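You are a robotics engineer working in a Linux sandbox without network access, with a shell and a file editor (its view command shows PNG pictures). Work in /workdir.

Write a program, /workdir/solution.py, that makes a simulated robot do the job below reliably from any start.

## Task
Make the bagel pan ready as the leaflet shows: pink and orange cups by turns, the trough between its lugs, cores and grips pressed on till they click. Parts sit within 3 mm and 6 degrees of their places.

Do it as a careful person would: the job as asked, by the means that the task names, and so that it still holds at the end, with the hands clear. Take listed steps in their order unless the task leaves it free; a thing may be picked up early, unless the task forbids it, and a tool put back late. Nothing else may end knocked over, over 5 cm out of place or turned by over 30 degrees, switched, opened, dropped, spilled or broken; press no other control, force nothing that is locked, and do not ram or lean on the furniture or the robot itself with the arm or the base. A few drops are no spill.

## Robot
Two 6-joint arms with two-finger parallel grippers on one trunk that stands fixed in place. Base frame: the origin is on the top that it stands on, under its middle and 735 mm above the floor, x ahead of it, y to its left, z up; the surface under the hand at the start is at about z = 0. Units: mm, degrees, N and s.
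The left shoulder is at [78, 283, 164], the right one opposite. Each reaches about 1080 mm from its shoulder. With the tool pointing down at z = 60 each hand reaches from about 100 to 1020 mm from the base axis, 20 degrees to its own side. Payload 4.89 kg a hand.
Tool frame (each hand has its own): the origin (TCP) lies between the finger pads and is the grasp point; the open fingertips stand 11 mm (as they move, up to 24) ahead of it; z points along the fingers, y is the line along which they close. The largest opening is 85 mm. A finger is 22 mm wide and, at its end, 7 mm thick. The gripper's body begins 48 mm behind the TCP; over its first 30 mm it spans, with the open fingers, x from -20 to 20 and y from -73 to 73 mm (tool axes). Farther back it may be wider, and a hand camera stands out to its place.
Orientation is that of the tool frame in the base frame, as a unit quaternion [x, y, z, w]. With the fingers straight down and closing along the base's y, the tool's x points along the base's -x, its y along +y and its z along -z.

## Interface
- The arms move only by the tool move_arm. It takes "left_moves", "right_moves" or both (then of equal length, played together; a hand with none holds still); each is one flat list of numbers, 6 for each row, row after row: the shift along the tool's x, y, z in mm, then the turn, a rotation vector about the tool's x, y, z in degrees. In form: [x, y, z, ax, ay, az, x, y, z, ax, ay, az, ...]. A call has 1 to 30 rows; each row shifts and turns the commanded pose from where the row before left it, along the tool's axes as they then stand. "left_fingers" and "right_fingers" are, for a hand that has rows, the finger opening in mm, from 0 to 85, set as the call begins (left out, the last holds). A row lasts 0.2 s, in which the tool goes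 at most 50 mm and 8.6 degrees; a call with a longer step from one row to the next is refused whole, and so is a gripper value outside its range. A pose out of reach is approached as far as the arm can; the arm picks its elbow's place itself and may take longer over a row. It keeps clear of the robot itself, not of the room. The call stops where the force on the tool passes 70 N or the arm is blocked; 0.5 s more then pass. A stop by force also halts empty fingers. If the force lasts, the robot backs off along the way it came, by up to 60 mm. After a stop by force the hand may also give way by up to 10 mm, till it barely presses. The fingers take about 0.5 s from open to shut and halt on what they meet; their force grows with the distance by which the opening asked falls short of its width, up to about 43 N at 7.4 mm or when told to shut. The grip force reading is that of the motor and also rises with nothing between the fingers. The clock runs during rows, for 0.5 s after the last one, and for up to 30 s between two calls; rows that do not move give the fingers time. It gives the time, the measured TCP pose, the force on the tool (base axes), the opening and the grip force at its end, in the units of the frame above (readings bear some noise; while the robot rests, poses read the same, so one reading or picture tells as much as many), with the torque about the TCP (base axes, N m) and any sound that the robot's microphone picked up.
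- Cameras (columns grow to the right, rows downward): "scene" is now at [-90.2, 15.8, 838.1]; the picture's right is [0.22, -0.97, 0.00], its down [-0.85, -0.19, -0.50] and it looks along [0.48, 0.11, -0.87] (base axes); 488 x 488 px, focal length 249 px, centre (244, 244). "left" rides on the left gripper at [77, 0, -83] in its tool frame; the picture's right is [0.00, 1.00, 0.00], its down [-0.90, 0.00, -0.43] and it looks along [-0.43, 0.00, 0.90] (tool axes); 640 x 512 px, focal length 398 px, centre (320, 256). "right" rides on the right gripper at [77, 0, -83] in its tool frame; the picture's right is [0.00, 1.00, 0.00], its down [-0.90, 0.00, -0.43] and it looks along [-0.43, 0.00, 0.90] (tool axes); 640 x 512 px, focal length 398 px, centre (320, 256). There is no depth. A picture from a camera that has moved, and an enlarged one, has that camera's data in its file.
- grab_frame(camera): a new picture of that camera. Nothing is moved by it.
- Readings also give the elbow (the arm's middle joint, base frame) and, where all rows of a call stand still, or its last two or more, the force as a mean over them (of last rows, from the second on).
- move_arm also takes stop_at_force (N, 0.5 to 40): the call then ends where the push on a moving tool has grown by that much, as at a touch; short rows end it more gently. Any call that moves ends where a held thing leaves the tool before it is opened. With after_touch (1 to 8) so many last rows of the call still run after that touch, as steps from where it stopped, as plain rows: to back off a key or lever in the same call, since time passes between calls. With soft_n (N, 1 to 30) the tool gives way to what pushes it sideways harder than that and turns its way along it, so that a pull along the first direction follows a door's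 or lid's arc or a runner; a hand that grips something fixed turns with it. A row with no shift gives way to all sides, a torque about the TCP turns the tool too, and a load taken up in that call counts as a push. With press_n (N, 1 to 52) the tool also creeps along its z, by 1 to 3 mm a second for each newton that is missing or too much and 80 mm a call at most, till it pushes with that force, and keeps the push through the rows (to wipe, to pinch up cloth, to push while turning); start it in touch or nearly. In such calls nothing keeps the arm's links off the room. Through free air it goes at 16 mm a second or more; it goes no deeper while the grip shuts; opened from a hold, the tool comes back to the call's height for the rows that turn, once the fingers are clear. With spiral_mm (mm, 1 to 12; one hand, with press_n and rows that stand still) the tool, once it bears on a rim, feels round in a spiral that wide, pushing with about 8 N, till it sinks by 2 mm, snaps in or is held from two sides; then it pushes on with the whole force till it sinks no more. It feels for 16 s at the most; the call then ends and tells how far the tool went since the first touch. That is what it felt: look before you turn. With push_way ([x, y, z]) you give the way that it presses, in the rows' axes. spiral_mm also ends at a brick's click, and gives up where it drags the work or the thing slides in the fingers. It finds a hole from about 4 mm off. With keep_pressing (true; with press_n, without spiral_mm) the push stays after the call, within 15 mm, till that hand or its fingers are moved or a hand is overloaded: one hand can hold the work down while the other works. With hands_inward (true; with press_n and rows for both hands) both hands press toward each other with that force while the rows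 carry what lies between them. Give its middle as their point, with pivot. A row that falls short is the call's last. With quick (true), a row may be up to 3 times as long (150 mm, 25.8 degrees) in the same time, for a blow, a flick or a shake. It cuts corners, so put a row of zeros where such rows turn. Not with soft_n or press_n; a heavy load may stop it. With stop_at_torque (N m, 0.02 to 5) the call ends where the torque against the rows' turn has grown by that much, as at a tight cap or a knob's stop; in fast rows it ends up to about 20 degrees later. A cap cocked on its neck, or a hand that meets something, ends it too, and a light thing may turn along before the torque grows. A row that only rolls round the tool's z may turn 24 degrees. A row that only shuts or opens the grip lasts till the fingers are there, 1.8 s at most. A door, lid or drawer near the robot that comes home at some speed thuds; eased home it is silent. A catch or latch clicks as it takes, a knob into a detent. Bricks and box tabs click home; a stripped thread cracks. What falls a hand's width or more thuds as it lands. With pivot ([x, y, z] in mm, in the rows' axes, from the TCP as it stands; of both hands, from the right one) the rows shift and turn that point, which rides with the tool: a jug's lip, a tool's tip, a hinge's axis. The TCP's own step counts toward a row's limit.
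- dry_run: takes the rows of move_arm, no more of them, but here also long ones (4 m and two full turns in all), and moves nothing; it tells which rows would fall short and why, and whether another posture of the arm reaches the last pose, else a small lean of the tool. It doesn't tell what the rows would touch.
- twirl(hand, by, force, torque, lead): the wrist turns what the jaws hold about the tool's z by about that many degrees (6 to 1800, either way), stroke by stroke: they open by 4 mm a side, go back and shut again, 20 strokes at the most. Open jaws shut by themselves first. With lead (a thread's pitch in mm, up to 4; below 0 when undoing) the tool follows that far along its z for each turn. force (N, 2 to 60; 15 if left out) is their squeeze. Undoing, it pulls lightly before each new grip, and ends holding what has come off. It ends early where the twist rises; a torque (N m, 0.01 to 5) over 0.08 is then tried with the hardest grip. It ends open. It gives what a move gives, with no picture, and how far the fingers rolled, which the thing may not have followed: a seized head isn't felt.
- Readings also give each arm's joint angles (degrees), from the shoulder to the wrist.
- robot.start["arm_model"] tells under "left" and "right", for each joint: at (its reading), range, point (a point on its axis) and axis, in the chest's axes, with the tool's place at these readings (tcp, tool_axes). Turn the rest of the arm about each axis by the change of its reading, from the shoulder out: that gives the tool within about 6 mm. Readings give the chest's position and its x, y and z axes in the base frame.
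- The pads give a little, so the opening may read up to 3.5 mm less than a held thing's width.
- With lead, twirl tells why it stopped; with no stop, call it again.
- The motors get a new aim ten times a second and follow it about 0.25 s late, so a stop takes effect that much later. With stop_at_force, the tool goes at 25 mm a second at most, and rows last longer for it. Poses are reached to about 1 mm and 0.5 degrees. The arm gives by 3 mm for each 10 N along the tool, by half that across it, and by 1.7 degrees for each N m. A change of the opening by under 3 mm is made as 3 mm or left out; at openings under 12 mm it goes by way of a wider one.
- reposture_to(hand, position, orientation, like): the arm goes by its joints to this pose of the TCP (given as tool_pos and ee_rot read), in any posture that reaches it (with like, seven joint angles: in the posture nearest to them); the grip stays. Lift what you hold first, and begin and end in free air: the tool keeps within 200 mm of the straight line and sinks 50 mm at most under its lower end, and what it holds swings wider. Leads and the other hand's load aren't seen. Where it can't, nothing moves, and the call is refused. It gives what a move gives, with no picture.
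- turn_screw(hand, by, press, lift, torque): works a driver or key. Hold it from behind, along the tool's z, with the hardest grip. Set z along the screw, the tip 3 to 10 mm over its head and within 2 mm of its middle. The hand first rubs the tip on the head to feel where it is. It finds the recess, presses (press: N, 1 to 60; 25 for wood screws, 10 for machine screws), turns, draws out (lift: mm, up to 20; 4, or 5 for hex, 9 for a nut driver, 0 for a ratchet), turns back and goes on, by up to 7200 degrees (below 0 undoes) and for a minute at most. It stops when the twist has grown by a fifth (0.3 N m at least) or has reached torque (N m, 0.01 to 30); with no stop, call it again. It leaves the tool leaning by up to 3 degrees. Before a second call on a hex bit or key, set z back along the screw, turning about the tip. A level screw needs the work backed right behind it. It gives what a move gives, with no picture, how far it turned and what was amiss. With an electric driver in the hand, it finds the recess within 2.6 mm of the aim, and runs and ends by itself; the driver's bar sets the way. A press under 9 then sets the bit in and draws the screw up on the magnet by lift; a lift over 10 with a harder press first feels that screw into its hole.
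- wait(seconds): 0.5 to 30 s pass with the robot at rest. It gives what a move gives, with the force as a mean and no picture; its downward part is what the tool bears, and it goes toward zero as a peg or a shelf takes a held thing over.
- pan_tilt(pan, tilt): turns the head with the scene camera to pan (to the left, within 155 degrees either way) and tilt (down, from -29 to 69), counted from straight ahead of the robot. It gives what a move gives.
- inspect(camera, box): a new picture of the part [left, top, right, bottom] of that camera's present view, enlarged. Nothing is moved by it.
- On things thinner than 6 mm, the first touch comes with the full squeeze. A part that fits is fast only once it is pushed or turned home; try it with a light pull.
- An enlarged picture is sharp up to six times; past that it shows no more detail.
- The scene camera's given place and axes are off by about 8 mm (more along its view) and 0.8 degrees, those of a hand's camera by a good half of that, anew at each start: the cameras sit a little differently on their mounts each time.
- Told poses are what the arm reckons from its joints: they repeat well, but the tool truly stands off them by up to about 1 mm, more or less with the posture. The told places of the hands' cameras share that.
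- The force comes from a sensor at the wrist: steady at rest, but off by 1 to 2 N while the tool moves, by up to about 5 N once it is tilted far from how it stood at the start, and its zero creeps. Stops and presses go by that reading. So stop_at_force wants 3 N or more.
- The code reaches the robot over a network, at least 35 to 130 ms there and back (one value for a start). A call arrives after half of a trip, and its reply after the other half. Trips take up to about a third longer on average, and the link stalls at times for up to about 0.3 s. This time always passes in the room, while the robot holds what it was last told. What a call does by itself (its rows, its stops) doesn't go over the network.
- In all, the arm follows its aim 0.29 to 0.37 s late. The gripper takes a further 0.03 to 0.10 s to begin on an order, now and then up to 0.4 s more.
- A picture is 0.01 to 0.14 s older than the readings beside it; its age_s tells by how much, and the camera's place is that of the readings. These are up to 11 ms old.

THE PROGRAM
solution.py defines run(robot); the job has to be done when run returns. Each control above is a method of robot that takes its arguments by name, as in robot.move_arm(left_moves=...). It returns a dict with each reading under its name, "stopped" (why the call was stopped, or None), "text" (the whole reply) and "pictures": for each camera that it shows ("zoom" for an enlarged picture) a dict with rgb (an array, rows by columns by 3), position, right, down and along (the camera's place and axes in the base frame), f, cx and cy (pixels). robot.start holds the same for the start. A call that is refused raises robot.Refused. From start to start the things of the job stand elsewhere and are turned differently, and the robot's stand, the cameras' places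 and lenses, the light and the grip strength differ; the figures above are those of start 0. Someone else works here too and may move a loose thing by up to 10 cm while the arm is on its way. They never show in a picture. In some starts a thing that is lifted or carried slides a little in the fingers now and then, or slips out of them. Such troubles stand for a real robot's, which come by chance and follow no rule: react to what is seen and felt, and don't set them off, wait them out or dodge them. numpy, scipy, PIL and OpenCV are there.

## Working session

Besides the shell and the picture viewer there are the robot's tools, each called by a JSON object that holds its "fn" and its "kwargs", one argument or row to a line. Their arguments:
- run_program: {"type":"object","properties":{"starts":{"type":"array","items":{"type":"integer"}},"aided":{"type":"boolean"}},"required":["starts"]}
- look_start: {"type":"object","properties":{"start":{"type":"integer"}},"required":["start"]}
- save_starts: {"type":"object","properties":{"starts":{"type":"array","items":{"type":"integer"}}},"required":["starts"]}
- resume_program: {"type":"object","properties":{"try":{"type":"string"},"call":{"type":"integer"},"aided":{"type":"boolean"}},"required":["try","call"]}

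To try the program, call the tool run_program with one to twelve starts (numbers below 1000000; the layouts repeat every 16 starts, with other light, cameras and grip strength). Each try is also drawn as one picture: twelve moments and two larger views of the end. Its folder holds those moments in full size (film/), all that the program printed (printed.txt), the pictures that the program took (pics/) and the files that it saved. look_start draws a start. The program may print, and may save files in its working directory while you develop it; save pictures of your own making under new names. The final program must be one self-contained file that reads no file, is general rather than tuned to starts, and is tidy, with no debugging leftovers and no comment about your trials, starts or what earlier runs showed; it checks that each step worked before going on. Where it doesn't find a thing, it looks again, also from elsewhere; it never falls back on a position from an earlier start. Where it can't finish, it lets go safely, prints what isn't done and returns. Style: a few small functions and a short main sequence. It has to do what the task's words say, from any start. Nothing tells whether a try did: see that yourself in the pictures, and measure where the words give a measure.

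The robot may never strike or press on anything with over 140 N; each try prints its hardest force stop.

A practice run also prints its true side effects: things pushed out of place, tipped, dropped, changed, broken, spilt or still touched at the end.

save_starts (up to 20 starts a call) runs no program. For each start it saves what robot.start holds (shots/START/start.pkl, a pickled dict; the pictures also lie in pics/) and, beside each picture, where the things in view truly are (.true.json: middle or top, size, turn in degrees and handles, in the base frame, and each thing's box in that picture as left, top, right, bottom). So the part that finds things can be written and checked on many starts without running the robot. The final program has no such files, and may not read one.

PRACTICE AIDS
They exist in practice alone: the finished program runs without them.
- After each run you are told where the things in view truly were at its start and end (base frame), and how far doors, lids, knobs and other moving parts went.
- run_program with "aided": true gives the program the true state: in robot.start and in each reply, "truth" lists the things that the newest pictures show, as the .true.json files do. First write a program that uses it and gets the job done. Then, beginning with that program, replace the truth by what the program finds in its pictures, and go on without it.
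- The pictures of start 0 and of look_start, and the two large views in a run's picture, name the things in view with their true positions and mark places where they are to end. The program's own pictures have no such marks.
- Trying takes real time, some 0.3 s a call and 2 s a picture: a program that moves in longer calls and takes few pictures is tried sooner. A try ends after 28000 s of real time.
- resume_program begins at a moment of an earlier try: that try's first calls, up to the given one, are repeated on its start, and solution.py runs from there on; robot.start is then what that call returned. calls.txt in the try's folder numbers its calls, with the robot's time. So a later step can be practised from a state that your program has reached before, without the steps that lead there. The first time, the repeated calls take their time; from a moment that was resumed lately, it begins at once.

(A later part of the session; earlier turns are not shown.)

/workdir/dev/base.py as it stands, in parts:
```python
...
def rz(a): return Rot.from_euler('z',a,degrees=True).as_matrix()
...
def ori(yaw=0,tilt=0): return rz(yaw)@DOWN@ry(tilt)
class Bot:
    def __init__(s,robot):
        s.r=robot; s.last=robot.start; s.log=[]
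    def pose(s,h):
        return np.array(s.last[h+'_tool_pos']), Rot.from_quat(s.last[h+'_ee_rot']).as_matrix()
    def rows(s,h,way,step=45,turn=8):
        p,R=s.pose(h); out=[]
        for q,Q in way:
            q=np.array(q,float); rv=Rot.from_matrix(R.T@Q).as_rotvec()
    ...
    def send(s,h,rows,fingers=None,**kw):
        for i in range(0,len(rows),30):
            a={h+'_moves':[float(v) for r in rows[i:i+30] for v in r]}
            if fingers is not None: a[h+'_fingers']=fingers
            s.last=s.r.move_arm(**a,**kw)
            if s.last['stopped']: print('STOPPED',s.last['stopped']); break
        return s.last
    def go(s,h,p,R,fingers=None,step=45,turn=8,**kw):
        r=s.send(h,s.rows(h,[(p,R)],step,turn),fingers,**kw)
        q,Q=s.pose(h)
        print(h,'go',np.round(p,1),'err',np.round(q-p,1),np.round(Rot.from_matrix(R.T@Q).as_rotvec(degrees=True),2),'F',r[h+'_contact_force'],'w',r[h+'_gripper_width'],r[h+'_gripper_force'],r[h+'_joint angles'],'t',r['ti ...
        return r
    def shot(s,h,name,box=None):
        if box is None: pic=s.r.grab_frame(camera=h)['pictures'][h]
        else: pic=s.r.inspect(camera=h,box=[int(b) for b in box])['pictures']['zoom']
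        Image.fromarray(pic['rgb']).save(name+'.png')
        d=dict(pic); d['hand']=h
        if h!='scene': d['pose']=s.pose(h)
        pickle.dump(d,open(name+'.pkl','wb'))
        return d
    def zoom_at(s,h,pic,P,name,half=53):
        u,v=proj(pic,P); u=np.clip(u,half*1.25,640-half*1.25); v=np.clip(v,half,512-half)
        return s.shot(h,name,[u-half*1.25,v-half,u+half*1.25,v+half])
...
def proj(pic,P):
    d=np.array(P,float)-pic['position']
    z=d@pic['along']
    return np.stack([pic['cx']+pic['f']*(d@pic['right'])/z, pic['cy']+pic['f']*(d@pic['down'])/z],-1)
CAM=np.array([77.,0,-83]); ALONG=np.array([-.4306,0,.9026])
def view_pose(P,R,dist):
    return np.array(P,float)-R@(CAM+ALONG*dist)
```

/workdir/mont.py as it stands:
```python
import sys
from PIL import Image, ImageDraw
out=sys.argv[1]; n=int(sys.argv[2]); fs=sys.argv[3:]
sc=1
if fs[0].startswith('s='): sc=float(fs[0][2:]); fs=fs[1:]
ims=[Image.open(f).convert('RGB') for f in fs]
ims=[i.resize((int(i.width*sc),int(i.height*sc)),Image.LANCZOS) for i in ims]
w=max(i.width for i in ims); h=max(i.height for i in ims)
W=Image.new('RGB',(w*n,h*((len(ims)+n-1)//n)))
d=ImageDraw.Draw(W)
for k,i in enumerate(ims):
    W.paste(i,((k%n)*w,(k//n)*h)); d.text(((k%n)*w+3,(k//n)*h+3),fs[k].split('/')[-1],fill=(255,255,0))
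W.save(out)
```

View /workdir/pics/m.png

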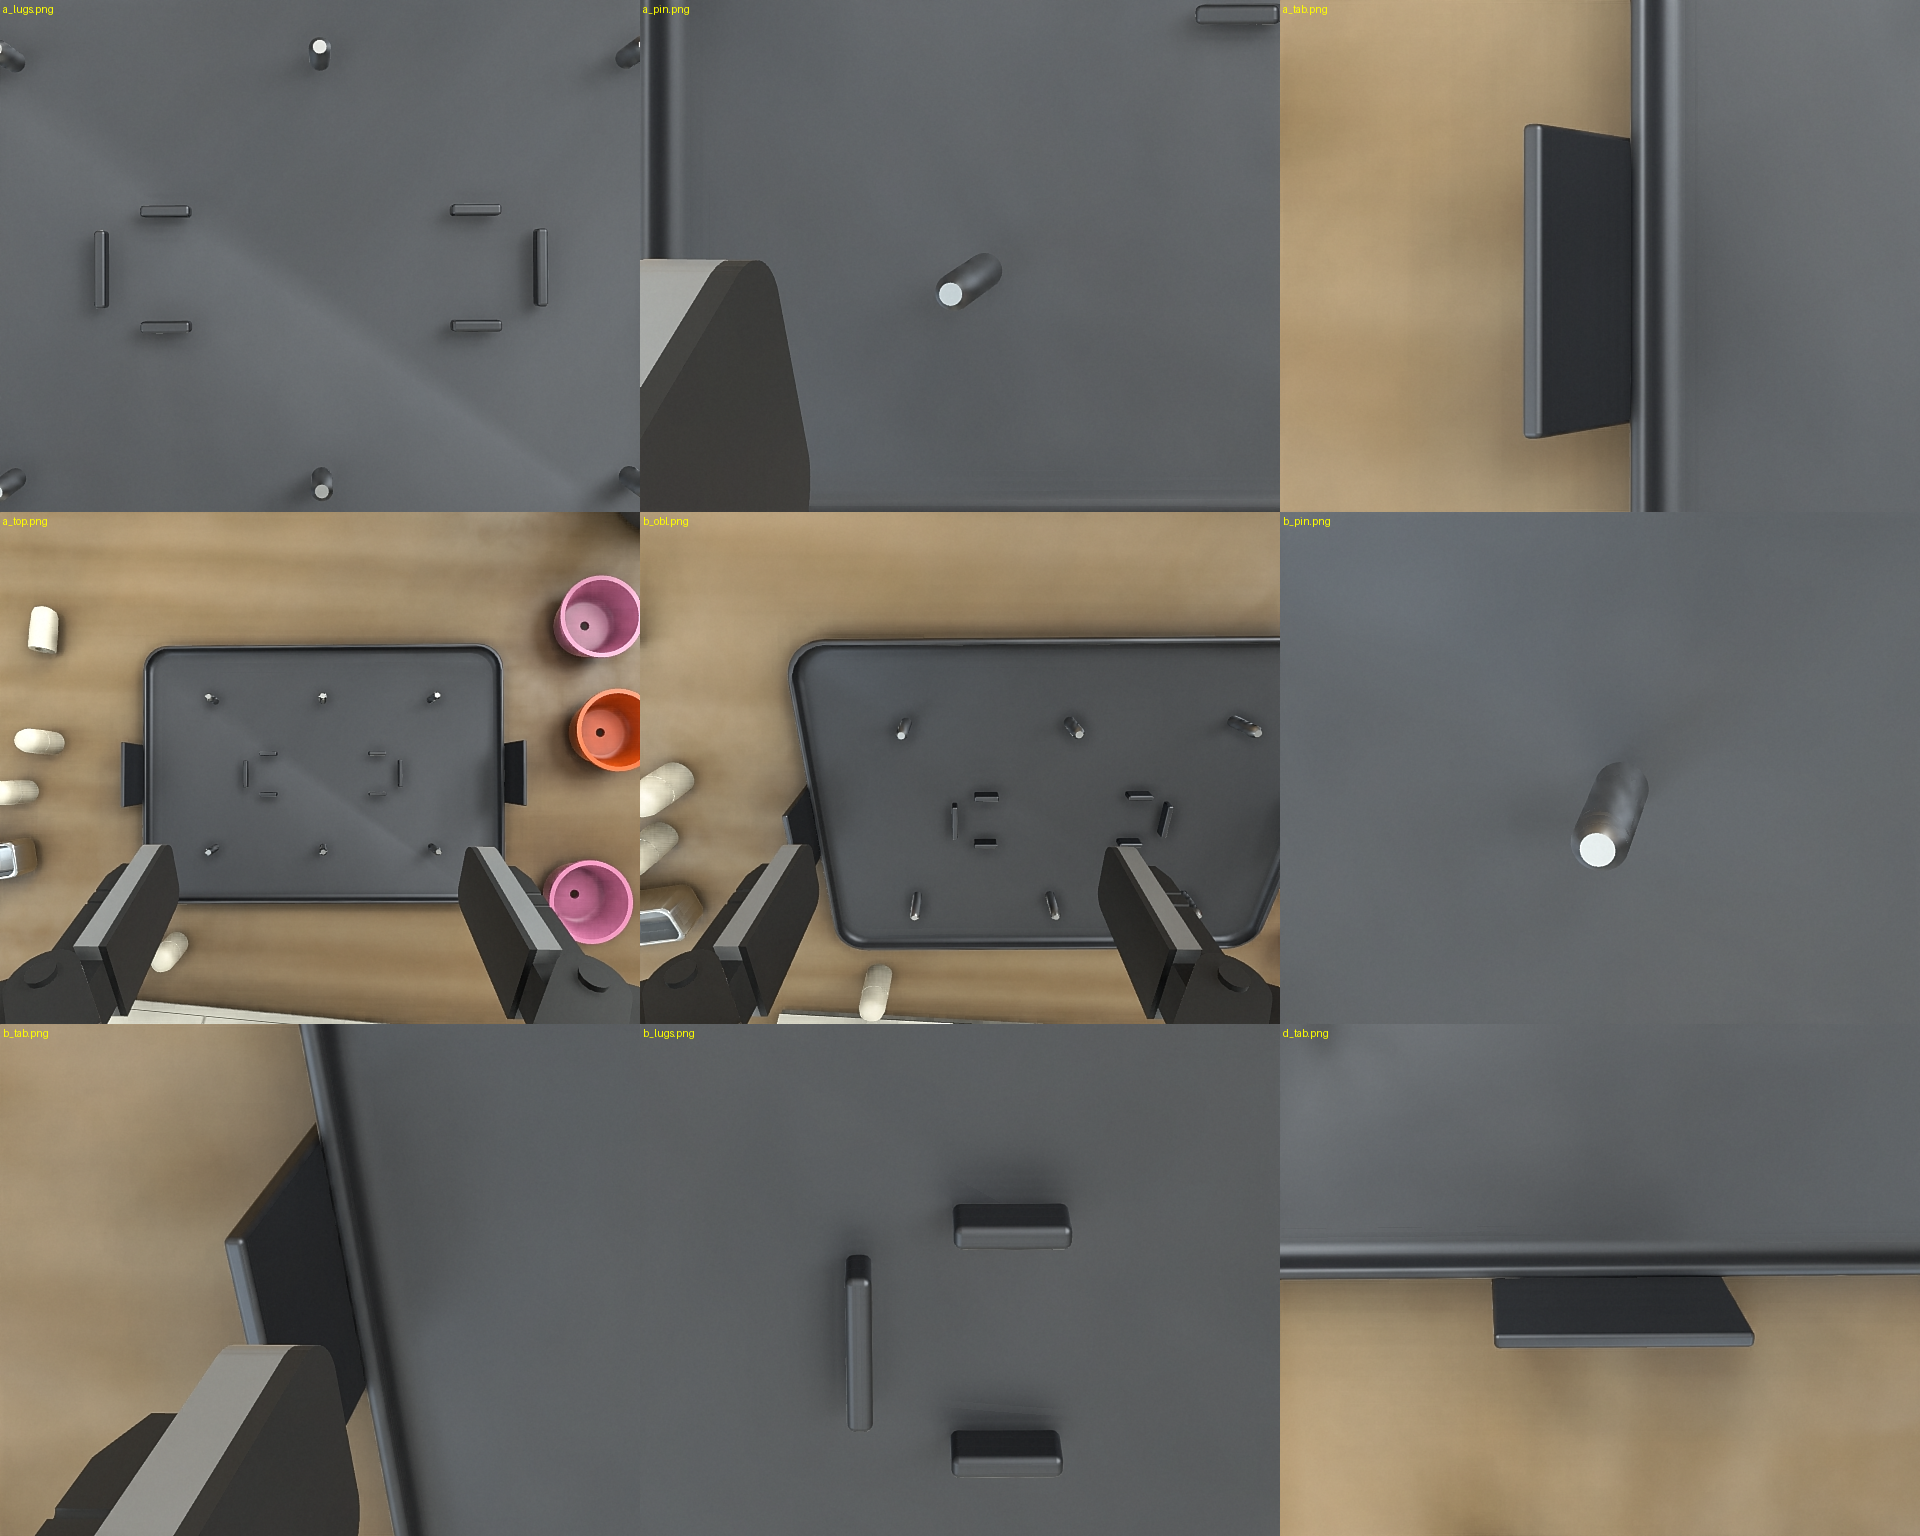

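View /workdir/pics/m2.png

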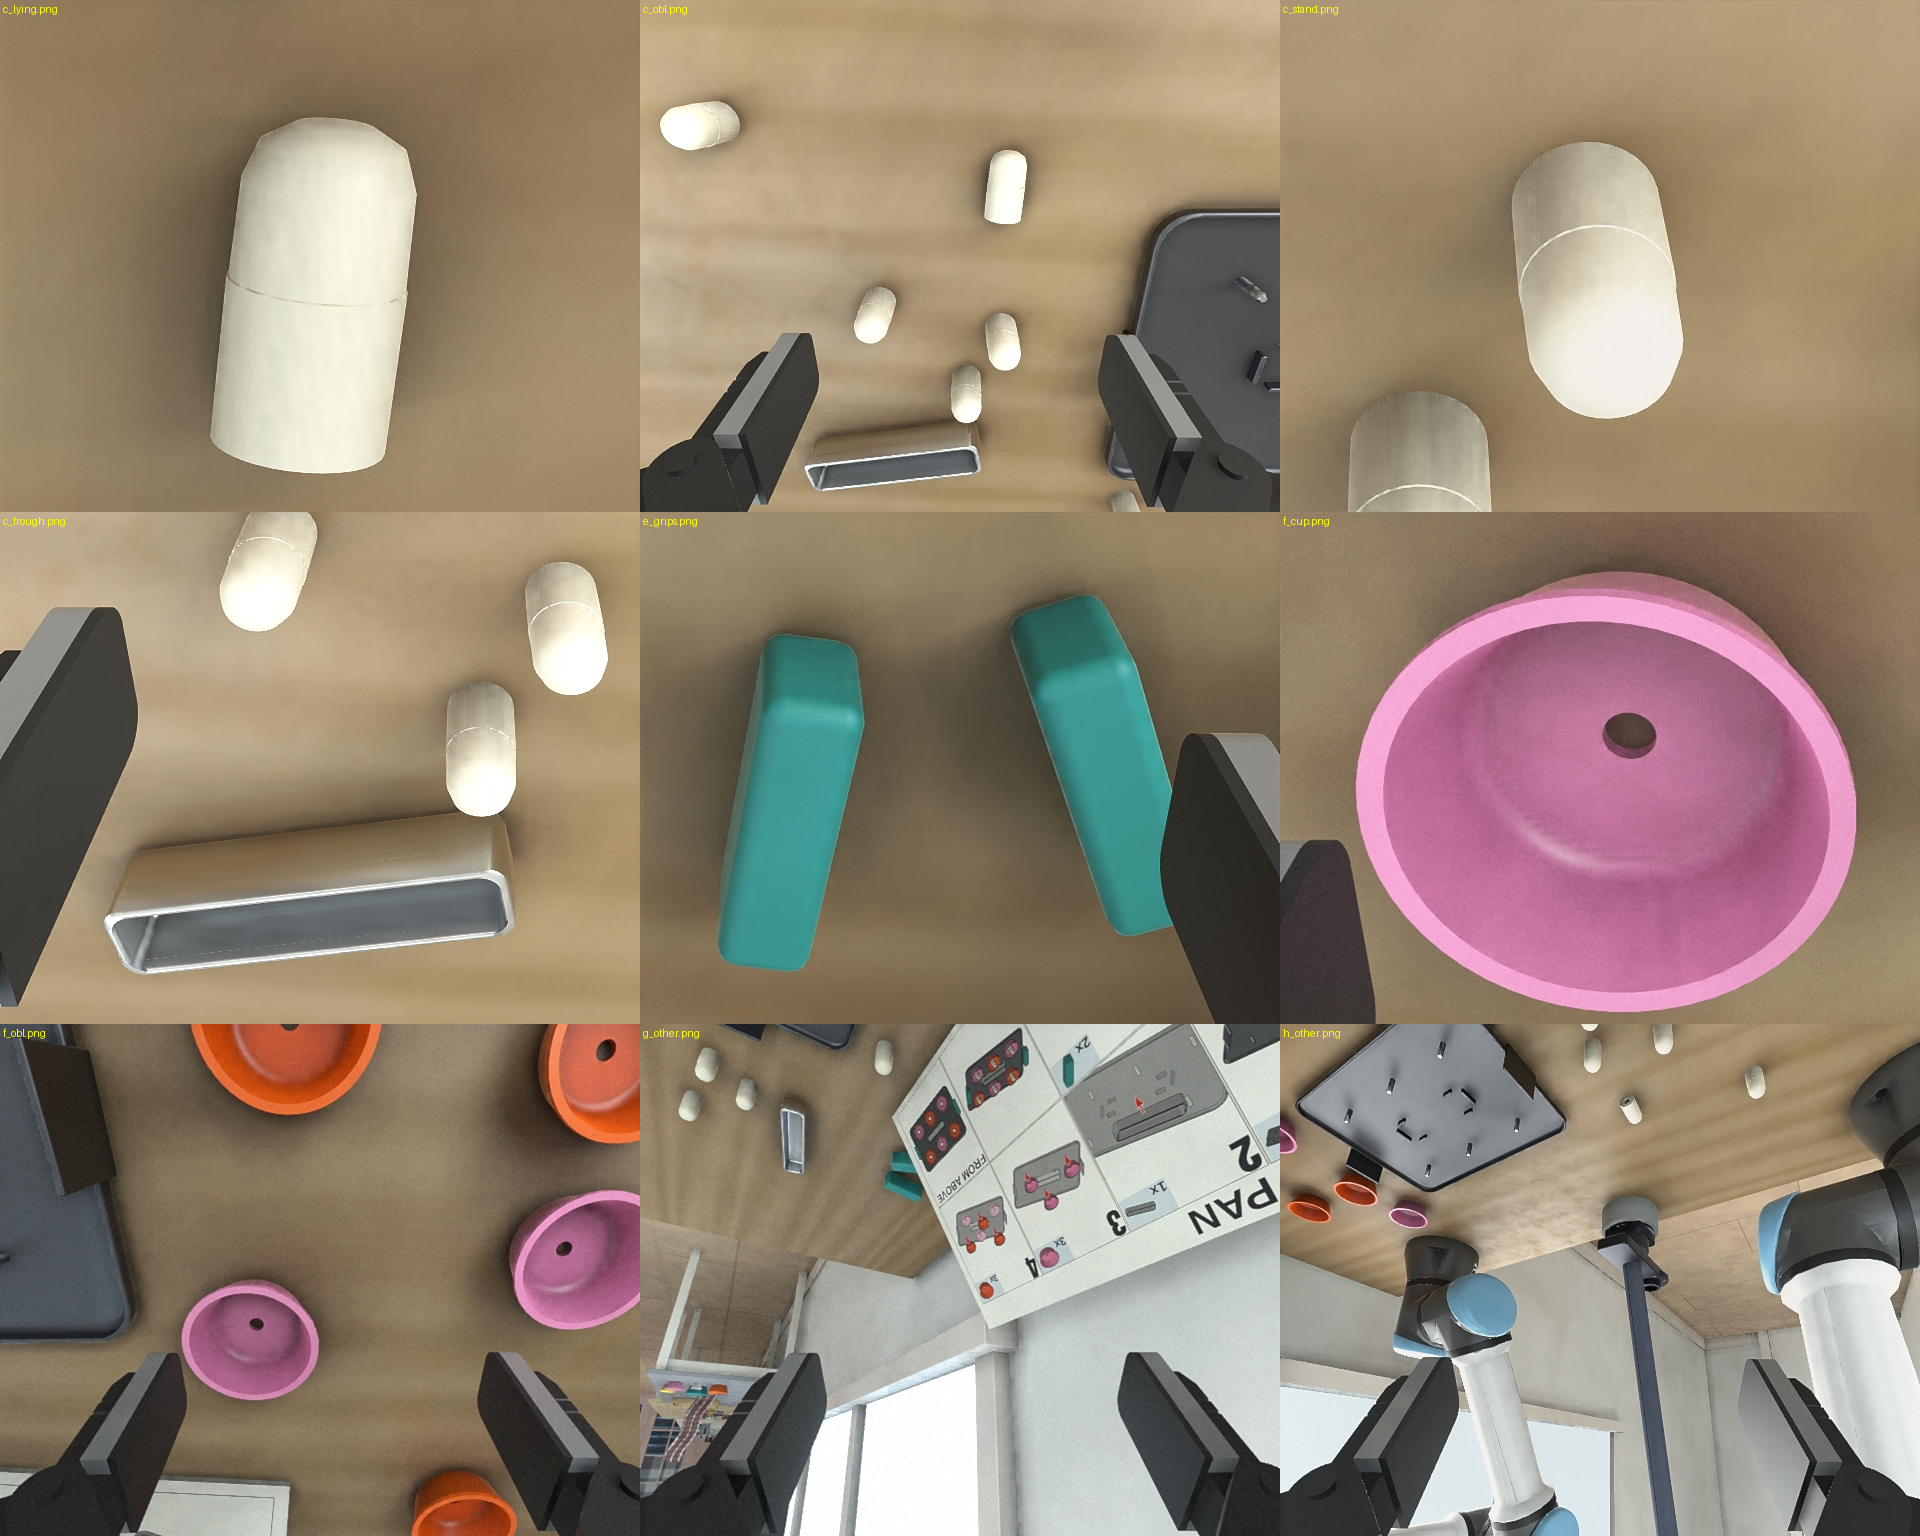

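```bash
cd /workdir; cat > dev/e2.py <<'E'
def run(robot):
    b=Bot(robot)
    b.go('left',[400,450,380],ori(0))
    b.go('right',[450,-150,380],ori(0))
    C=np.array([328,120,10.])
    k=0
    for yaw,tilt,d in [(0,25.5,260),(0,0,260),(60,0,260),(120,0,260),(120,25.5,260),(170,25.5,260),(60,25.5,260),(-60,25.5,260),(-60,0,260),(-110,0,260),(-110,25.5,260),(0,25.5,400),(0,-20,260)]:
        R=ori(yaw,tilt)
        b.go('right',view_pose(C,R,d),R)
        b.send('right',[[0]*6])
        p=b.shot('right',f'v{k:02d}')
        b.shot('right',f'v{k:02d}z',[120,96,520,416])
        k+=1
    print(robot.dry_run(right_moves=[0,0,-900,0,0,0, 0,0,900,0,0,0, 0,0,0,0,0,200]))
    print(robot.dry_run(right_moves=[0,0,-10,0,0,0]))
E
cat dev/base.py dev/e2.py > solution.py
```

```text
(no output)
```

{"fn": "run_program", "kwargs": {
  "starts": [0]
}}

```text
start 0: the program ran to its end; ended at 53 s after 56 calls; force stops 0; side effects: none; picture: runs/004_start0/film.png
truly, at the start (base frame, mm): bagel pan middle [328.0, 120.0, 20.0], turned -89.0 degrees; pink ring cup middle [205.0, 333.0, 12.0], turned -88.0 degrees; orange ring cup middle [292.0, 346.0, 12.0], turned 108.0 degrees; pink ring cup middle [383.0, 471.0, 12.0], turned -90.0 degrees; orange ring cup middle [302.0, 466.0, 12.0], turned 92.0 degrees; pink ring cup middle [424.0, 325.0, 12.0], turned -93.0 degrees; orange ring cup middle [558.0, 445.0, 12.0], turned -92.0 degrees; steam trough middle [406.0, -175.0, 12.0], turned -80.0 degrees; centre core middle [304.0, -105.0, 17.0], turned -119.0 degrees; centre core middle [212.0, -107.0, 10.0], turned 176.0 degrees; centre core middle [183.0, -250.0, 17.0], turned -112.0 degrees; centre core middle [469.0, 1.0, 17.0], turned -114.0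 degrees; centre core middle [286.0, -179.0, 17.0], turned -68.0 degrees; centre core middle [345.0, -126.0, 17.0], turned -87.0 degrees; handle grip middle [565.0, -137.0, 13.0], turned -69.0 degrees; handle grip middle [575.0, -196.0, 13.0], turned -99.0 degrees
truly, at the end (base frame, mm): bagel pan middle [328.0, 120.0, 20.0], turned -89.0 degrees; orange ring cup middle [292.0, 346.0, 12.0], turned 108.0 degrees; pink ring cup middle [383.0, 471.0, 12.0], turned -90.0 degrees; orange ring cup middle [302.0, 466.0, 12.0], turned 92.0 degrees; pink ring cup middle [424.0, 325.0, 12.0], turned -93.0 degrees; orange ring cup middle [558.0, 445.0, 12.0], turned -92.0 degrees; steam trough middle [406.0, -175.0, 12.0], turned -80.0 degrees; centre core middle [304.0, -105.0, 17.0], turned -119.0 degrees; centre core middle [212.0, -107.0, 10.0], turned 176.0 degrees; centre core middle [183.0, -250.0, 17.0], turned -112.0 degrees; centre core middle [469.0, 1.0, 17.0], turned -114.0 degrees; centre core middle [286.0, -179.0, 17.0], turned -68.0 degrees; centre core middle [345.0, -126.0, 17.0], turned -87.0 degrees; handle grip middle [565.0, -137.0, 13.0], turned -69.0 degrees; handle grip middle [575.0, -196.0, 13.0], turned -99.0 degrees; leaflet middle [622.0, 121.0, 133.0], turned -95.0 degrees
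, -5.1, 0.0, 90.0, 85.3, 89.9, 18.2] t 3.0 []
right go [361.7 120.  161.9] err [-1.3 -0.7 -1. ] [ 0.36  0.15 -0.04] F [0.2, -0.2, 1.3] w 85.3 0.1 [41.7, 27.7, 0.0, 81.3, 89.0, 73.5, 38.7] t 5.5 []
right go [293.  120.  161.7] err [0.7 0.2 0.8] [0. 0. 0.] F [0.6, 0.3, 0.2] w 85.3 0.0 [53.5, 16.2, 0.0, 99.1, 115.3, 90.0, 53.5] t 8.5 []
right go [310.5  89.7 161.7] err [-0.5  0.1 -0.1] [-0.26 -0.02  0.1 ] F [-0.4, 0.2, 0.7] w 85.3 0.1 [50.1, 13.6, 0.0, 102.6, 116.2, 89.7, -9.8] t 12.3 []
right go [345.5  89.7 161.7] err [ 0.7  0.8 -0.2] [ 0.07  0.36 -0.25] F [-0.5, -0.1, 0.4] w 85.3 0.0 [47.6, 15.9, 0.0, 99.7, 115.6, 90.3, -72.6] t 16.1 []
right go [311.1 149.2 161.9] err [-0.6 -1.   0.1] [ 0.34 -0.11  0.25] F [0.1, 0.2, 0.6] w 85.3 0.1 [62.0, 29.0, 0.0, 80.5, 95.8, 111.5, -55.3] t 19.2 []
right go [294.8 125.9 161.9] err [ 0.6  0.7 -0. ] [-0.22 -0.31 -0.06] F [0.3, 0.2, 0.1] w 85.3 0.1 [63.3, 17.8, 0.0, 103.0, 128.3, 114.1, -108.4] t 22.8 []
right go [344.9 149.2 161.9] err [-0.9  0.1  1.2] [ 0.01 -0.03 -0.17] F [-0.4, 0.9, 1.8] w 85.3 0.1 [52.6, 36.7, 0.0, 65.2, 76.5, 93.2, -6.9] t 27.8 []
right go [344.9  90.8 161.9] err [0.  0.3 0.1] [-0.07 -0.13  0.16] F [0.3, 0.2, -0.2] w 85.3 0.0 [37.0, 12.0, 0.0, 109.5, 124.9, 64.8, 97.8] t 33.1 []
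right go [310.5 150.3 161.7] err [0.7 0.  0.2] [-0.36  0.07  0.16] F [0.1, 0.0, 0.2] w 85.3 0.0 [53.8, 20.5, 0.0, 93.4, 114.2, 90.0, 114.0] t 36.1 []
right go [340.  152.8 161.7] err [-0.2 -0.1 -0.7] [ 0.09  0.07 -0.05] F [-0.2, 0.0, 0.5] w 85.3 0.0 [51.8, 22.4, 0.0, 90.7, 113.2, 89.9, 161.8] t 39.6 []
right go [316.5  88.3 161.9] err [0.4 0.5 0.1] [-0.09 -0.35 -0.17] F [1.0, -0.3, -1.2] w 85.3 0.1 [45.1, 6.7, 0.0, 121.9, 151.8, 79.8, 157.1] t 42.6 []
right go [361.7 120.  302. ] err [-0.8 -0.8  0.3] [-0.16  0.04  0.2 ] F [-0.3, -0.2, 0.5] w 85.3 0.1 [41.5, 24.2, 0.0, 65.4, 70.0, 73.2, 38.9] t 47.5 []
right go [243.3 120.  140.6] err [ 0.7 -0.1  0.5] [0.06 0.08 0.34] F [0.6, 0.4, -0.2] w 85.3 0.0 [65.2, 15.0, 0.0, 109.3, 132.9, 107.9, 64.1] t 50.9 []
{'stopped': None, 'text': 'right hand would fall short: row 1, 2, 3 (row 1: the arm would meet the other arm; short by 614.0 mm and 0.0 degrees; another posture of the arm reaches the last pose)', 'right hand would fall short': 'row 1, 2, 3 (row 1: the arm would meet the other arm; short by 614.0 mm and 0.0 degrees; another posture of the arm reaches the last pose)', 'pictures': {}}
{'stopped': None, 'text': 'every row is in reach', 'every row is in reach': '', 'pictures': {}}
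```

```bash
cd /workdir; r=runs/004_start0; python3 mont.py pics/m.png 4 s=0.75 $r/v*z.png; cat > dev/ba.py <<'E'
exec(open('dev/base.py').read())
import glob
from scipy.optimize import least_squares
r='runs/004_start0'
P=[pickle.load(open(f,'rb')) for f in sorted(glob.glob(r+'/v??.pkl'))]
Z=[pickle.load(open(f,'rb')) for f in sorted(glob.glob(r+'/v??z.pkl'))]
for p,z in zip(P,Z):
    t,R=p['pose']
    M=np.array([p['right'],p['down'],p['along']]).T
    print(np.round(R.T@(p['position']-t),2), np.round(Rot.from_matrix(R.T@M).as_rotvec(degrees=True),2), p['f'],p['cx'],p['cy'], z['f'],z['cx'],z['cy'],z['rgb'].shape, np.round(z['position']-p['position'],2))
E
python3 dev/ba.py
```

```text
[ 76.32  -0.59 -83.15] [-20.06 -20.02  88.33] 397.7 320.0 256.0 636.4 320.0 256.0 (512, 640, 3) [0. 0. 0.]
[ 76.53  -0.4  -82.89] [-20.04 -20.04  88.43] 397.7 320.0 256.0 636.4 320.0 256.0 (512, 640, 3) [ 0.   0.  -0.1]
[ 77.34  -0.81 -82.79] [-19.99 -20.04  88.38] 397.7 320.0 256.0 636.4 320.0 256.0 (512, 640, 3) [0. 0. 0.]
[ 7.803e+01 -2.000e-02 -8.292e+01] [-20.01 -20.13  88.37] 397.7 320.0 256.0 636.4 320.0 256.0 (512, 640, 3) [0. 0. 0.]
[ 77.61  -0.23 -82.65] [-20.03 -19.99  88.32] 397.7 320.0 256.0 636.4 320.0 256.0 (512, 640, 3) [0.  0.  0.1]
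[ 77.42   0.53 -82.71] [-19.91 -20.11  88.31] 397.7 320.0 256.0 636.4 320.0 256.0 (512, 640, 3) [ 0.  -0.1  0. ]
[ 76.72  -0.8  -82.86] [-19.97 -19.92  88.42] 397.7 320.0 256.0 636.4 320.0 256.0 (512, 640, 3) [0. 0. 0.]
[ 75.83   0.4  -83.36] [-19.94 -19.99  88.33] 397.7 320.0 256.0 636.4 320.0 256.0 (512, 640, 3) [-0.1  0.   0. ]
[ 7.584e+01 -8.000e-02 -8.271e+01] [-19.98 -19.86  88.44] 397.7 320.0 256.0 636.4 320.0 256.0 (512, 640, 3) [0.  0.  0.1]
[ 76.36   1.01 -83.01] [-19.92 -19.93  88.34] 397.7 320.0 256.0 636.4 320.0 256.0 (512, 640, 3) [0. 0. 0.]
[ 76.35   0.95 -83.24] [-20.04 -20.04  88.39] 397.7 320.0 256.0 636.4 320.0 256.0 (512, 640, 3) [0. 0. 0.]
[ 76.11  -0.83 -83.44] [-19.98 -19.9   88.39] 397.7 320.0 256.0 636.4 320.0 256.0 (512, 640, 3) [0. 0. 0.]
[ 76.43  -0.74 -82.59] [-20.12 -19.9   88.34] 397.7 320.0 256.0 636.4 320.0 256.0 (512, 640, 3) [0. 0. 0.]
```

View /workdir/pics/m.png

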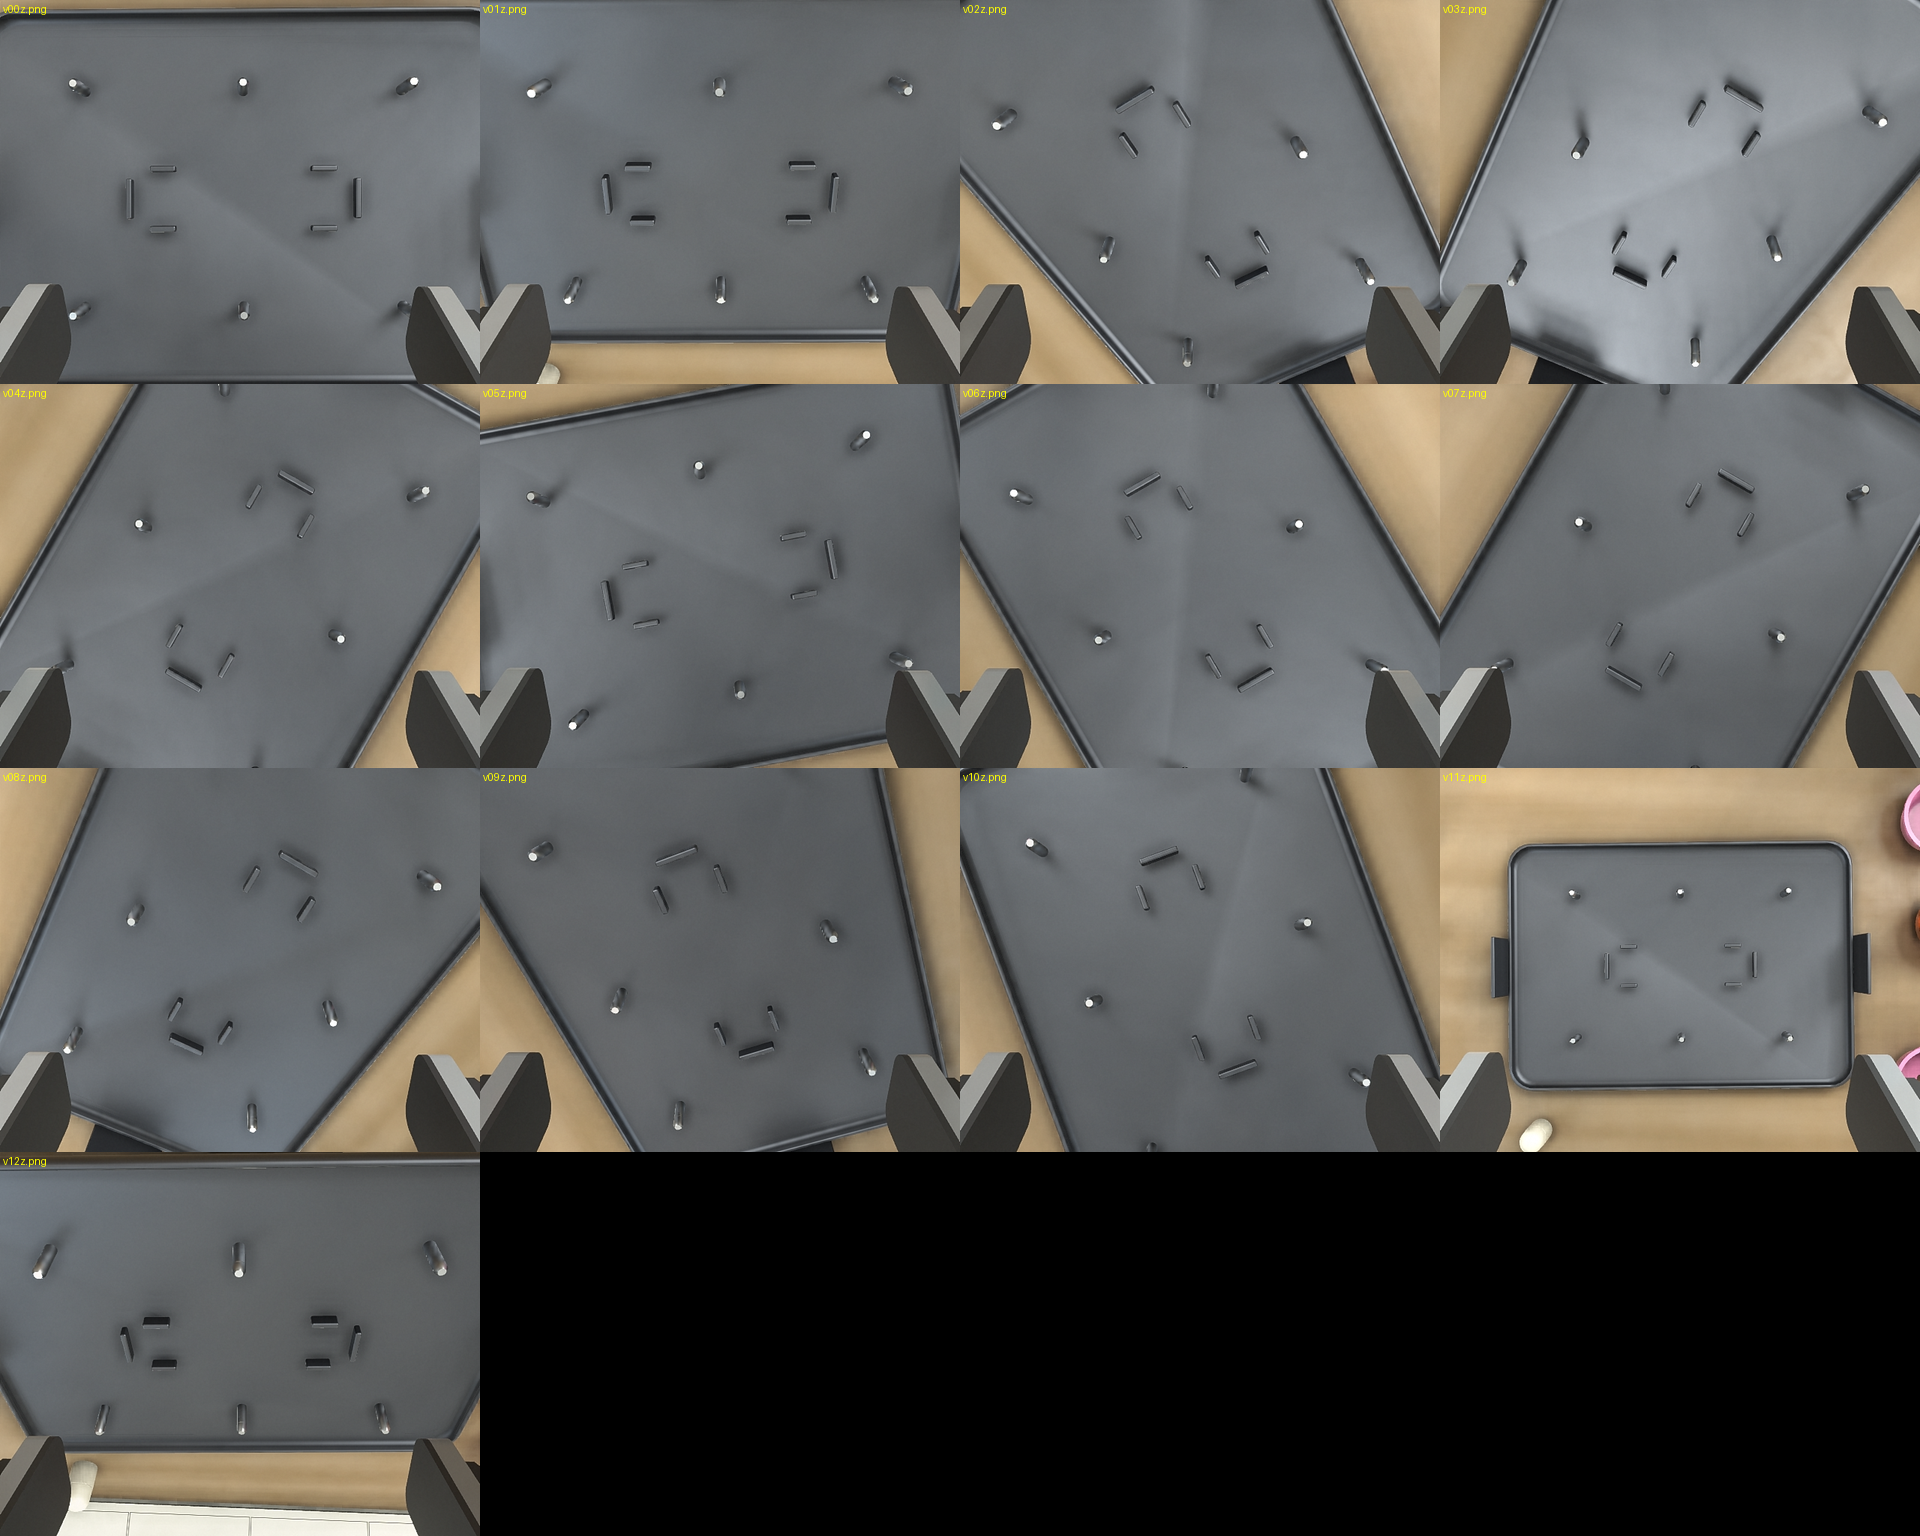

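```bash
cd /workdir; cat > dev/ba.py <<'E'
exec(open('dev/base.py').read())
import glob
from scipy.optimize import least_squares
r='runs/004_start0'
Z=[pickle.load(open(f,'rb')) for f in sorted(glob.glob(r+'/v??z.pkl'))]
al=np.array([-np.sin(np.radians(25.5)),0,np.cos(np.radians(25.5))])
MN=np.array([[0,1,0],[-al[2],0,al[0]],al]).T
pins=np.array([[x,y,20.] for x in(-90,0,90) for y in (-60,60)])@rz(-89).T+[328,120,0]
obs=[]
for k,z in enumerate(Z):
    g=z['rgb'].astype(float).mean(2)
    for j,P in enumerate(pins):
        u,v=proj(z,P)
        if not(30<u<610 and 30<v<482): continue
        u0,v0=int(u)-28,int(v)-28
        w=g[v0:v0+56,u0:u0+56]; w=cv2.resize(w,None,fx=4,fy=4,interpolation=cv2.INTER_CUBIC)
        sm=cv2.GaussianBlur(w,(0,0),8); iy,ix=np.unravel_index(sm.argmax(),sm.shape)
        th=(w[iy,ix]+np.median(w))/2
        n,l,st,c=cv2.connectedComponentsWithStats((w>th).astype(np.uint8))
        i=l[iy,ix]; d=(P-z['position']); dist=np.linalg.norm(d); dep=d@z['along']
        area=st[i,4]/16*(dep/z['f'])**2*(dep/dist)/(abs(d[2])/dist)
        if i and 9<area<16 and w[iy,ix]-np.median(w)>50: obs.append((k,j,u0+(c[i,0]+.5)/4,v0+(c[i,1]+.5)/4,area))
obs=np.array(obs); print(len(obs),np.sqrt(np.median(obs[:,4])/np.pi)*2)
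def cam(z,x,usetool):
    M=np.array([z['right'],z['down'],z['along']]).T; R=M@MN.T
    t=z['pose'][0] if usetool else z['position']-R@CAM
    return t+R@(CAM+x[:3]), R@Rot.from_rotvec(x[3:6],degrees=True).as_matrix()@MN
def res(x,usetool,nf):
    out=[]
    for k,j,u,v,a in obs:
        z=Z[int(k)]; c,M=cam(z,x,usetool); d=M.T@(x[10:].reshape(6,3)[int(j)]-c); n=d[:2]/d[2]
        ex=x[6:10]*nf
        n=n*(1+ex[0]+ex[1]*(n@n))
        out+=[z['cx']+ex[2]+z['f']*n[0]-u,z['cy']+ex[3]+z['f']*n[1]-v]
    return np.array(out)
if __name__=='__main__':
  for ut in (0,1):
    for nf in ([0,0,0,0],[1,0,0,0],[1,1,0,0],[1,1,1,1]):
        s=least_squares(res,np.r_[np.zeros(10),pins.ravel()],args=(ut,np.array(nf)),loss='soft_l1',f_scale=.3)
        print(ut,nf,'rms',np.sqrt(np.mean(s.fun**2)).round(3),np.round(s.x[:10],3))
        Q=s.x[10:].reshape(6,3); c=Q.mean(0); d=Q[4:].mean(0)-Q[:2].mean(0); yaw=np.degrees(np.arctan2(d[1],d[0]))
        print('   ',c.round(2),round(yaw,2),np.round((Q-c)@rz(yaw),2).tolist())
    for k in range(13): print(k,np.round(s.fun.reshape(-1,2)[obs[:,0]==k],1).tolist())
E
python3 dev/ba.py
```

```text
59 3.8878828655143867
0 [0, 0, 0, 0] rms 0.277 [  1.091   0.1    -0.094   0.123   0.355  -0.181  -8.855  11.144 -10.089
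   5.372]
    [328.51 119.78  23.52] -89.46 [[-88.25, -60.18, 0.02], [-88.05, 60.15, 0.22], [-0.02, -60.1, 0.07], [-0.03, 60.16, 0.06], [88.18, -60.15, -0.19], [88.17, 60.12, -0.17]]
0 [1, 0, 0, 0] rms 0.276 [ 1.092e+00  9.500e-02 -4.100e-02  1.230e-01  3.490e-01 -1.840e-01
  2.000e-03 -5.497e+00 -2.653e+00  3.600e+00]
    [328.51 119.78  23.48] -89.45 [[-88.11, -60.08, 0.02], [-87.9, 60.05, 0.22], [-0.02, -60.0, 0.07], [-0.03, 60.05, 0.06], [88.03, -60.05, -0.19], [88.03, 60.02, -0.18]]
0 [1, 1, 0, 0] rms 0.274 [ 1.540e+00  9.000e-02 -1.016e+00  1.230e-01  3.520e-01 -1.870e-01
  2.000e-03  1.600e-02  3.795e+00 -6.223e+00]
    [328.5  119.79  23.51] -89.45 [[-88.22, -60.15, 0.0], [-88.0, 60.12, 0.21], [-0.02, -60.18, 0.07], [-0.03, 60.23, 0.09], [88.14, -60.12, -0.21], [88.12, 60.09, -0.16]]
0 [1, 1, 1, 1] rms 0.267 [ 1.603  0.058 -1.156  0.183  0.343 -0.085  0.003  0.018 -1.268  0.099]
    [328.51 119.78  23.49] -89.52 [[-88.17, -60.1, 0.02], [-87.95, 60.08, 0.24], [-0.03, -60.17, 0.08], [-0.03, 60.21, 0.09], [88.09, -60.09, -0.23], [88.09, 60.07, -0.2]]
0 [[0.1, 0.3], [-0.1, 0.4], [-0.1, 0.3], [0.1, 0.4], [0.2, 0.1]]
1 [[0.2, 0.0], [0.2, 0.5], [0.1, -0.1], [-0.0, 0.1], [0.0, -0.2], [-0.4, 0.5]]
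2 [[0.0, -0.3], [-0.3, -0.3], [-0.2, -0.3], [-0.1, -0.4]]
3 [[0.1, -0.1], [0.3, 0.1], [-0.1, 0.1], [0.4, 0.1], [-0.0, -0.2]]
4 [[0.1, 0.2], [0.2, 0.3], [-0.0, 0.3]]
5 [[0.2, -0.2], [0.4, -0.1], [0.5, -0.2], [0.0, -0.0], [-0.1, -0.1], [-0.0, 0.0]]
6 [[-0.0, -0.1], [-0.2, -0.0], [-0.0, -0.1]]
7 [[-0.2, 0.3], [-0.2, -0.1], [-0.2, 0.0]]
8 [[0.4, -0.5], [0.5, -0.6], [0.6, -0.5], [0.0, -0.2], [0.2, -0.3]]
9 [[-0.3, 0.1], [-0.2, 0.1], [-0.4, -0.1], [-0.4, 0.4], [0.1, 0.3]]
10 [[0.0, -0.1], [-0.1, -0.3], [-0.1, -0.2], [-0.3, -0.2]]
11 [[0.1, -0.1], [-0.0, 0.0], [-0.3, -0.2], [0.1, 0.3], [-0.0, -0.0], [0.3, -0.1]]
12 [[0.1, 0.1], [0.1, 0.3], [-0.9, 0.9], [-0.4, 0.3]]
1 [0, 0, 0, 0] rms 0.306 [ 1.024  0.396 -0.546  0.206  0.355 -0.247  3.96  11.409  4.734 -3.115]
    [327.89 120.45  24.15] -89.37 [[-88.23, -60.19, -0.09], [-88.01, 60.17, 0.2], [-0.01, -60.08, 0.02], [-0.03, 60.12, 0.09], [88.18, -60.1, -0.21], [88.09, 60.08, -0.01]]
1 [1, 0, 0, 0] rms 0.305 [ 1.0310e+00  3.9600e-01 -6.2500e-01  2.0300e-01  3.6200e-01 -2.4100e-01
 -2.0000e-03 -3.0050e+00  2.8709e+01  1.3701e+01]
    [327.89 120.45  24.21] -89.38 [[-88.42, -60.32, -0.07], [-88.21, 60.31, 0.2], [-0.01, -60.22, 0.0], [-0.03, 60.26, 0.08], [88.38, -60.24, -0.22], [88.29, 60.22, 0.0]]
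1 [1, 1, 0, 0] rms 0.305 [ 1.2930e+00  3.9600e-01 -1.1960e+00  2.0300e-01  3.6400e-01 -2.4100e-01
 -2.0000e-03  9.0000e-03 -1.7038e+01 -3.4973e+01]
    [327.89 120.45  24.23] -89.38 [[-88.48, -60.37, -0.07], [-88.28, 60.35, 0.19], [-0.01, -60.33, 0.01], [-0.03, 60.36, 0.09], [88.44, -60.28, -0.22], [88.35, 60.26, 0.01]]
1 [1, 1, 1, 1] rms 0.305 [ 1.291  0.393 -1.172  0.209  0.379 -0.23  -0.002  0.009 -0.135 -0.199]
    [327.89 120.45  24.24] -89.39 [[-88.5, -60.38, -0.08], [-88.3, 60.36, 0.19], [-0.01, -60.34, 0.01], [-0.03, 60.38, 0.09], [88.47, -60.29, -0.22], [88.37, 60.28, 0.01]]
0 [[0.1, 0.1], [0.1, 0.1], [0.0, 0.1], [0.2, 0.1], [0.2, -0.1]]
1 [[0.5, -0.4], [0.5, 0.4], [0.3, -0.5], [0.3, -0.2], [0.2, -0.5], [0.1, 0.4]]
2 [[-0.2, -0.6], [-0.6, -0.5], [-0.3, -0.5], [-0.4, -0.5]]
3 [[0.2, -0.1], [0.1, 0.0], [-0.1, 0.2], [0.1, 0.2], [0.0, -0.2]]
4 [[0.2, 0.1], [0.1, 0.1], [0.1, 0.1]]
5 [[-0.2, -0.1], [-0.1, -0.3], [0.2, -0.2], [-0.3, -0.1], [-0.4, -0.2], [-0.4, -0.0]]
6 [[-0.1, 0.2], [-0.1, 0.1], [0.1, 0.1]]
7 [[-0.2, 0.4], [-0.1, -0.2], [-0.1, -0.1]]
8 [[-0.6, -0.3], [-0.2, -0.6], [-0.1, -0.5], [-0.2, -0.4], [-0.3, -0.3]]
9 [[-0.0, 0.1], [0.3, 0.2], [0.0, 0.1], [0.2, 0.4], [0.4, 0.7]]
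10 [[0.1, 0.2], [0.0, 0.1], [0.2, 0.2], [-0.0, 0.2]]
11 [[0.0, -0.1], [-0.0, 0.1], [-0.2, -0.2], [0.1, 0.2], [-0.1, -0.0], [0.2, -0.1]]
12 [[0.1, 0.6], [0.1, 0.7], [-0.5, 1.2], [-0.3, 0.7]]
```

```bash
cd /workdir; python3 - <<'E'
s=open('dev/base.py').read()
s=s.replace("class Bot:","LOG=None\ndef log(*a):\n    global LOG\n    if LOG is None: LOG=open('log.txt','w')\n    print(*a,file=LOG,flush=True)\nclass Bot:").replace("        print(h,'go'","        log(h,'go'")
open('dev/base.py','w').write(s)
E
cat > dev/e3.py <<'E'
def run(robot):
    b=Bot(robot)
    b.go('left',[450,200,400],ori(0))
    b.go('right',[450,-272,400],ori(0))
    # lying grip at (534,-353)
    for k,(yaw,tilt) in enumerate([(58,0),(58,-20),(0,25.5),(-122,-20)]):
        R=ori(yaw,tilt)
        b.go('right',view_pose([534,-353,9],R,230),R)
        b.send('right',[[0]*6])
        p=b.shot('right',f'g{k}')
        b.zoom_at('right',p,[534,-353,9],f'g{k}z',70)
    for k,(yaw,tilt) in enumerate([(-122,0),(-34,25.5),(146,-25)]):
        R=ori(yaw,tilt)
        b.go('right',view_pose([240,-330,9],R,250),R)
        b.send('right',[[0]*6])
        p=b.shot('right',f'c{k}')
        b.zoom_at('right',p,[215,-313,9],f'c{k}z',43)
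    b.go('right',[350,-250,250],ori(0))
    b.go('right',[350,-200,150],ori(0))
    R=ori(-90,-55)
    b.go('left',[350,250,300],ori(-90))
    b.go('left',view_pose([350,-200,230],R,400),R)
    for k,(yaw,f) in enumerate([(0,85),(-90,85),(-90,25),(90,62),(0,25)]):
        b.go('right',[350,-200,150],ori(yaw),f)
        b.send('right',[[0]*6]*2)
        p=b.shot('left',f'h{k}z',[160,128,480,384])
    p=b.shot('left',f'h')
    b.shot('right','fing')
E
cat dev/base.py dev/e3.py > solution.py
```

```text
(no output)
```

{"fn": "run_program", "kwargs": {
  "starts": [1]
}}

```text
start 1: the program ran to its end; ended at 68 s after 51 calls; force stops 0; side effects: none; picture: runs/005_start1/film.png
truly, at the start (base frame, mm): bagel pan middle [327.0, -31.0, 20.0], turned -85.0 degrees; pink ring cup middle [221.0, 185.0, 12.0], turned -72.0 degrees; orange ring cup middle [351.0, 175.0, 12.0], turned -87.0 degrees; pink ring cup middle [410.0, 286.0, 12.0], turned 9.0 degrees; orange ring cup middle [223.0, 305.0, 12.0], turned -104.0 degrees; pink ring cup middle [443.0, 179.0, 12.0], turned -79.0 degrees; orange ring cup middle [550.0, 300.0, 12.0], turned -171.0 degrees; steam trough middle [426.0, -295.0, 12.0], turned -82.0 degrees; centre core middle [215.0, -313.0, 10.0], turned -34.0 degrees; centre core middle [265.0, -380.0, 10.0], turned -5.0 degrees; centre core middle [324.0, -316.0, 17.0], turned -103.0 degrees; handle grip middle [500.0, -290.0, 13.0], turned -84.0 degrees; handle grip middle [534.0, -353.0, 9.0], turned 58.0 degrees; leaflet middle [624.0, -39.0, 133.0], turned -95.0 degrees
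truly, at the end (base frame, mm): bagel pan middle [327.0, -31.0, 20.0], turned -85.0 degrees; pink ring cup middle [221.0, 185.0, 12.0], turned -72.0 degrees; orange ring cup middle [351.0, 175.0, 12.0], turned -87.0 degrees; pink ring cup middle [410.0, 286.0, 12.0], turned 9.0 degrees; orange ring cup middle [223.0, 305.0, 12.0], turned -104.0 degrees; pink ring cup middle [443.0, 179.0, 12.0], turned -79.0 degrees; orange ring cup middle [550.0, 300.0, 12.0], turned -171.0 degrees; steam trough middle [426.0, -295.0, 12.0], turned -82.0 degrees; centre core middle [174.0, -134.0, 17.0], turned -111.0 degrees; centre core middle [215.0, -313.0, 10.0], turned -34.0 degrees; centre core middle [275.0, -325.0, 17.0], turned -91.0 degrees; centre core middle [272.0, -243.0, 17.0], turned -110.0 degrees; centre core middle [265.0, -380.0, 10.0], turned -5.0 degrees; centre core middle [324.0, -316.0, 17.0], turned -103.0 degrees; handle grip middle [500.0, -290.0, 13.0], turned -84.0 degrees; handle grip middle [534.0, -353.0, 9.0], turned 58.0 degrees
STOPPED stopped in row 10 (right hand): the arm was blocked (hand on something outside); the commanded pose is now the measured one
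```

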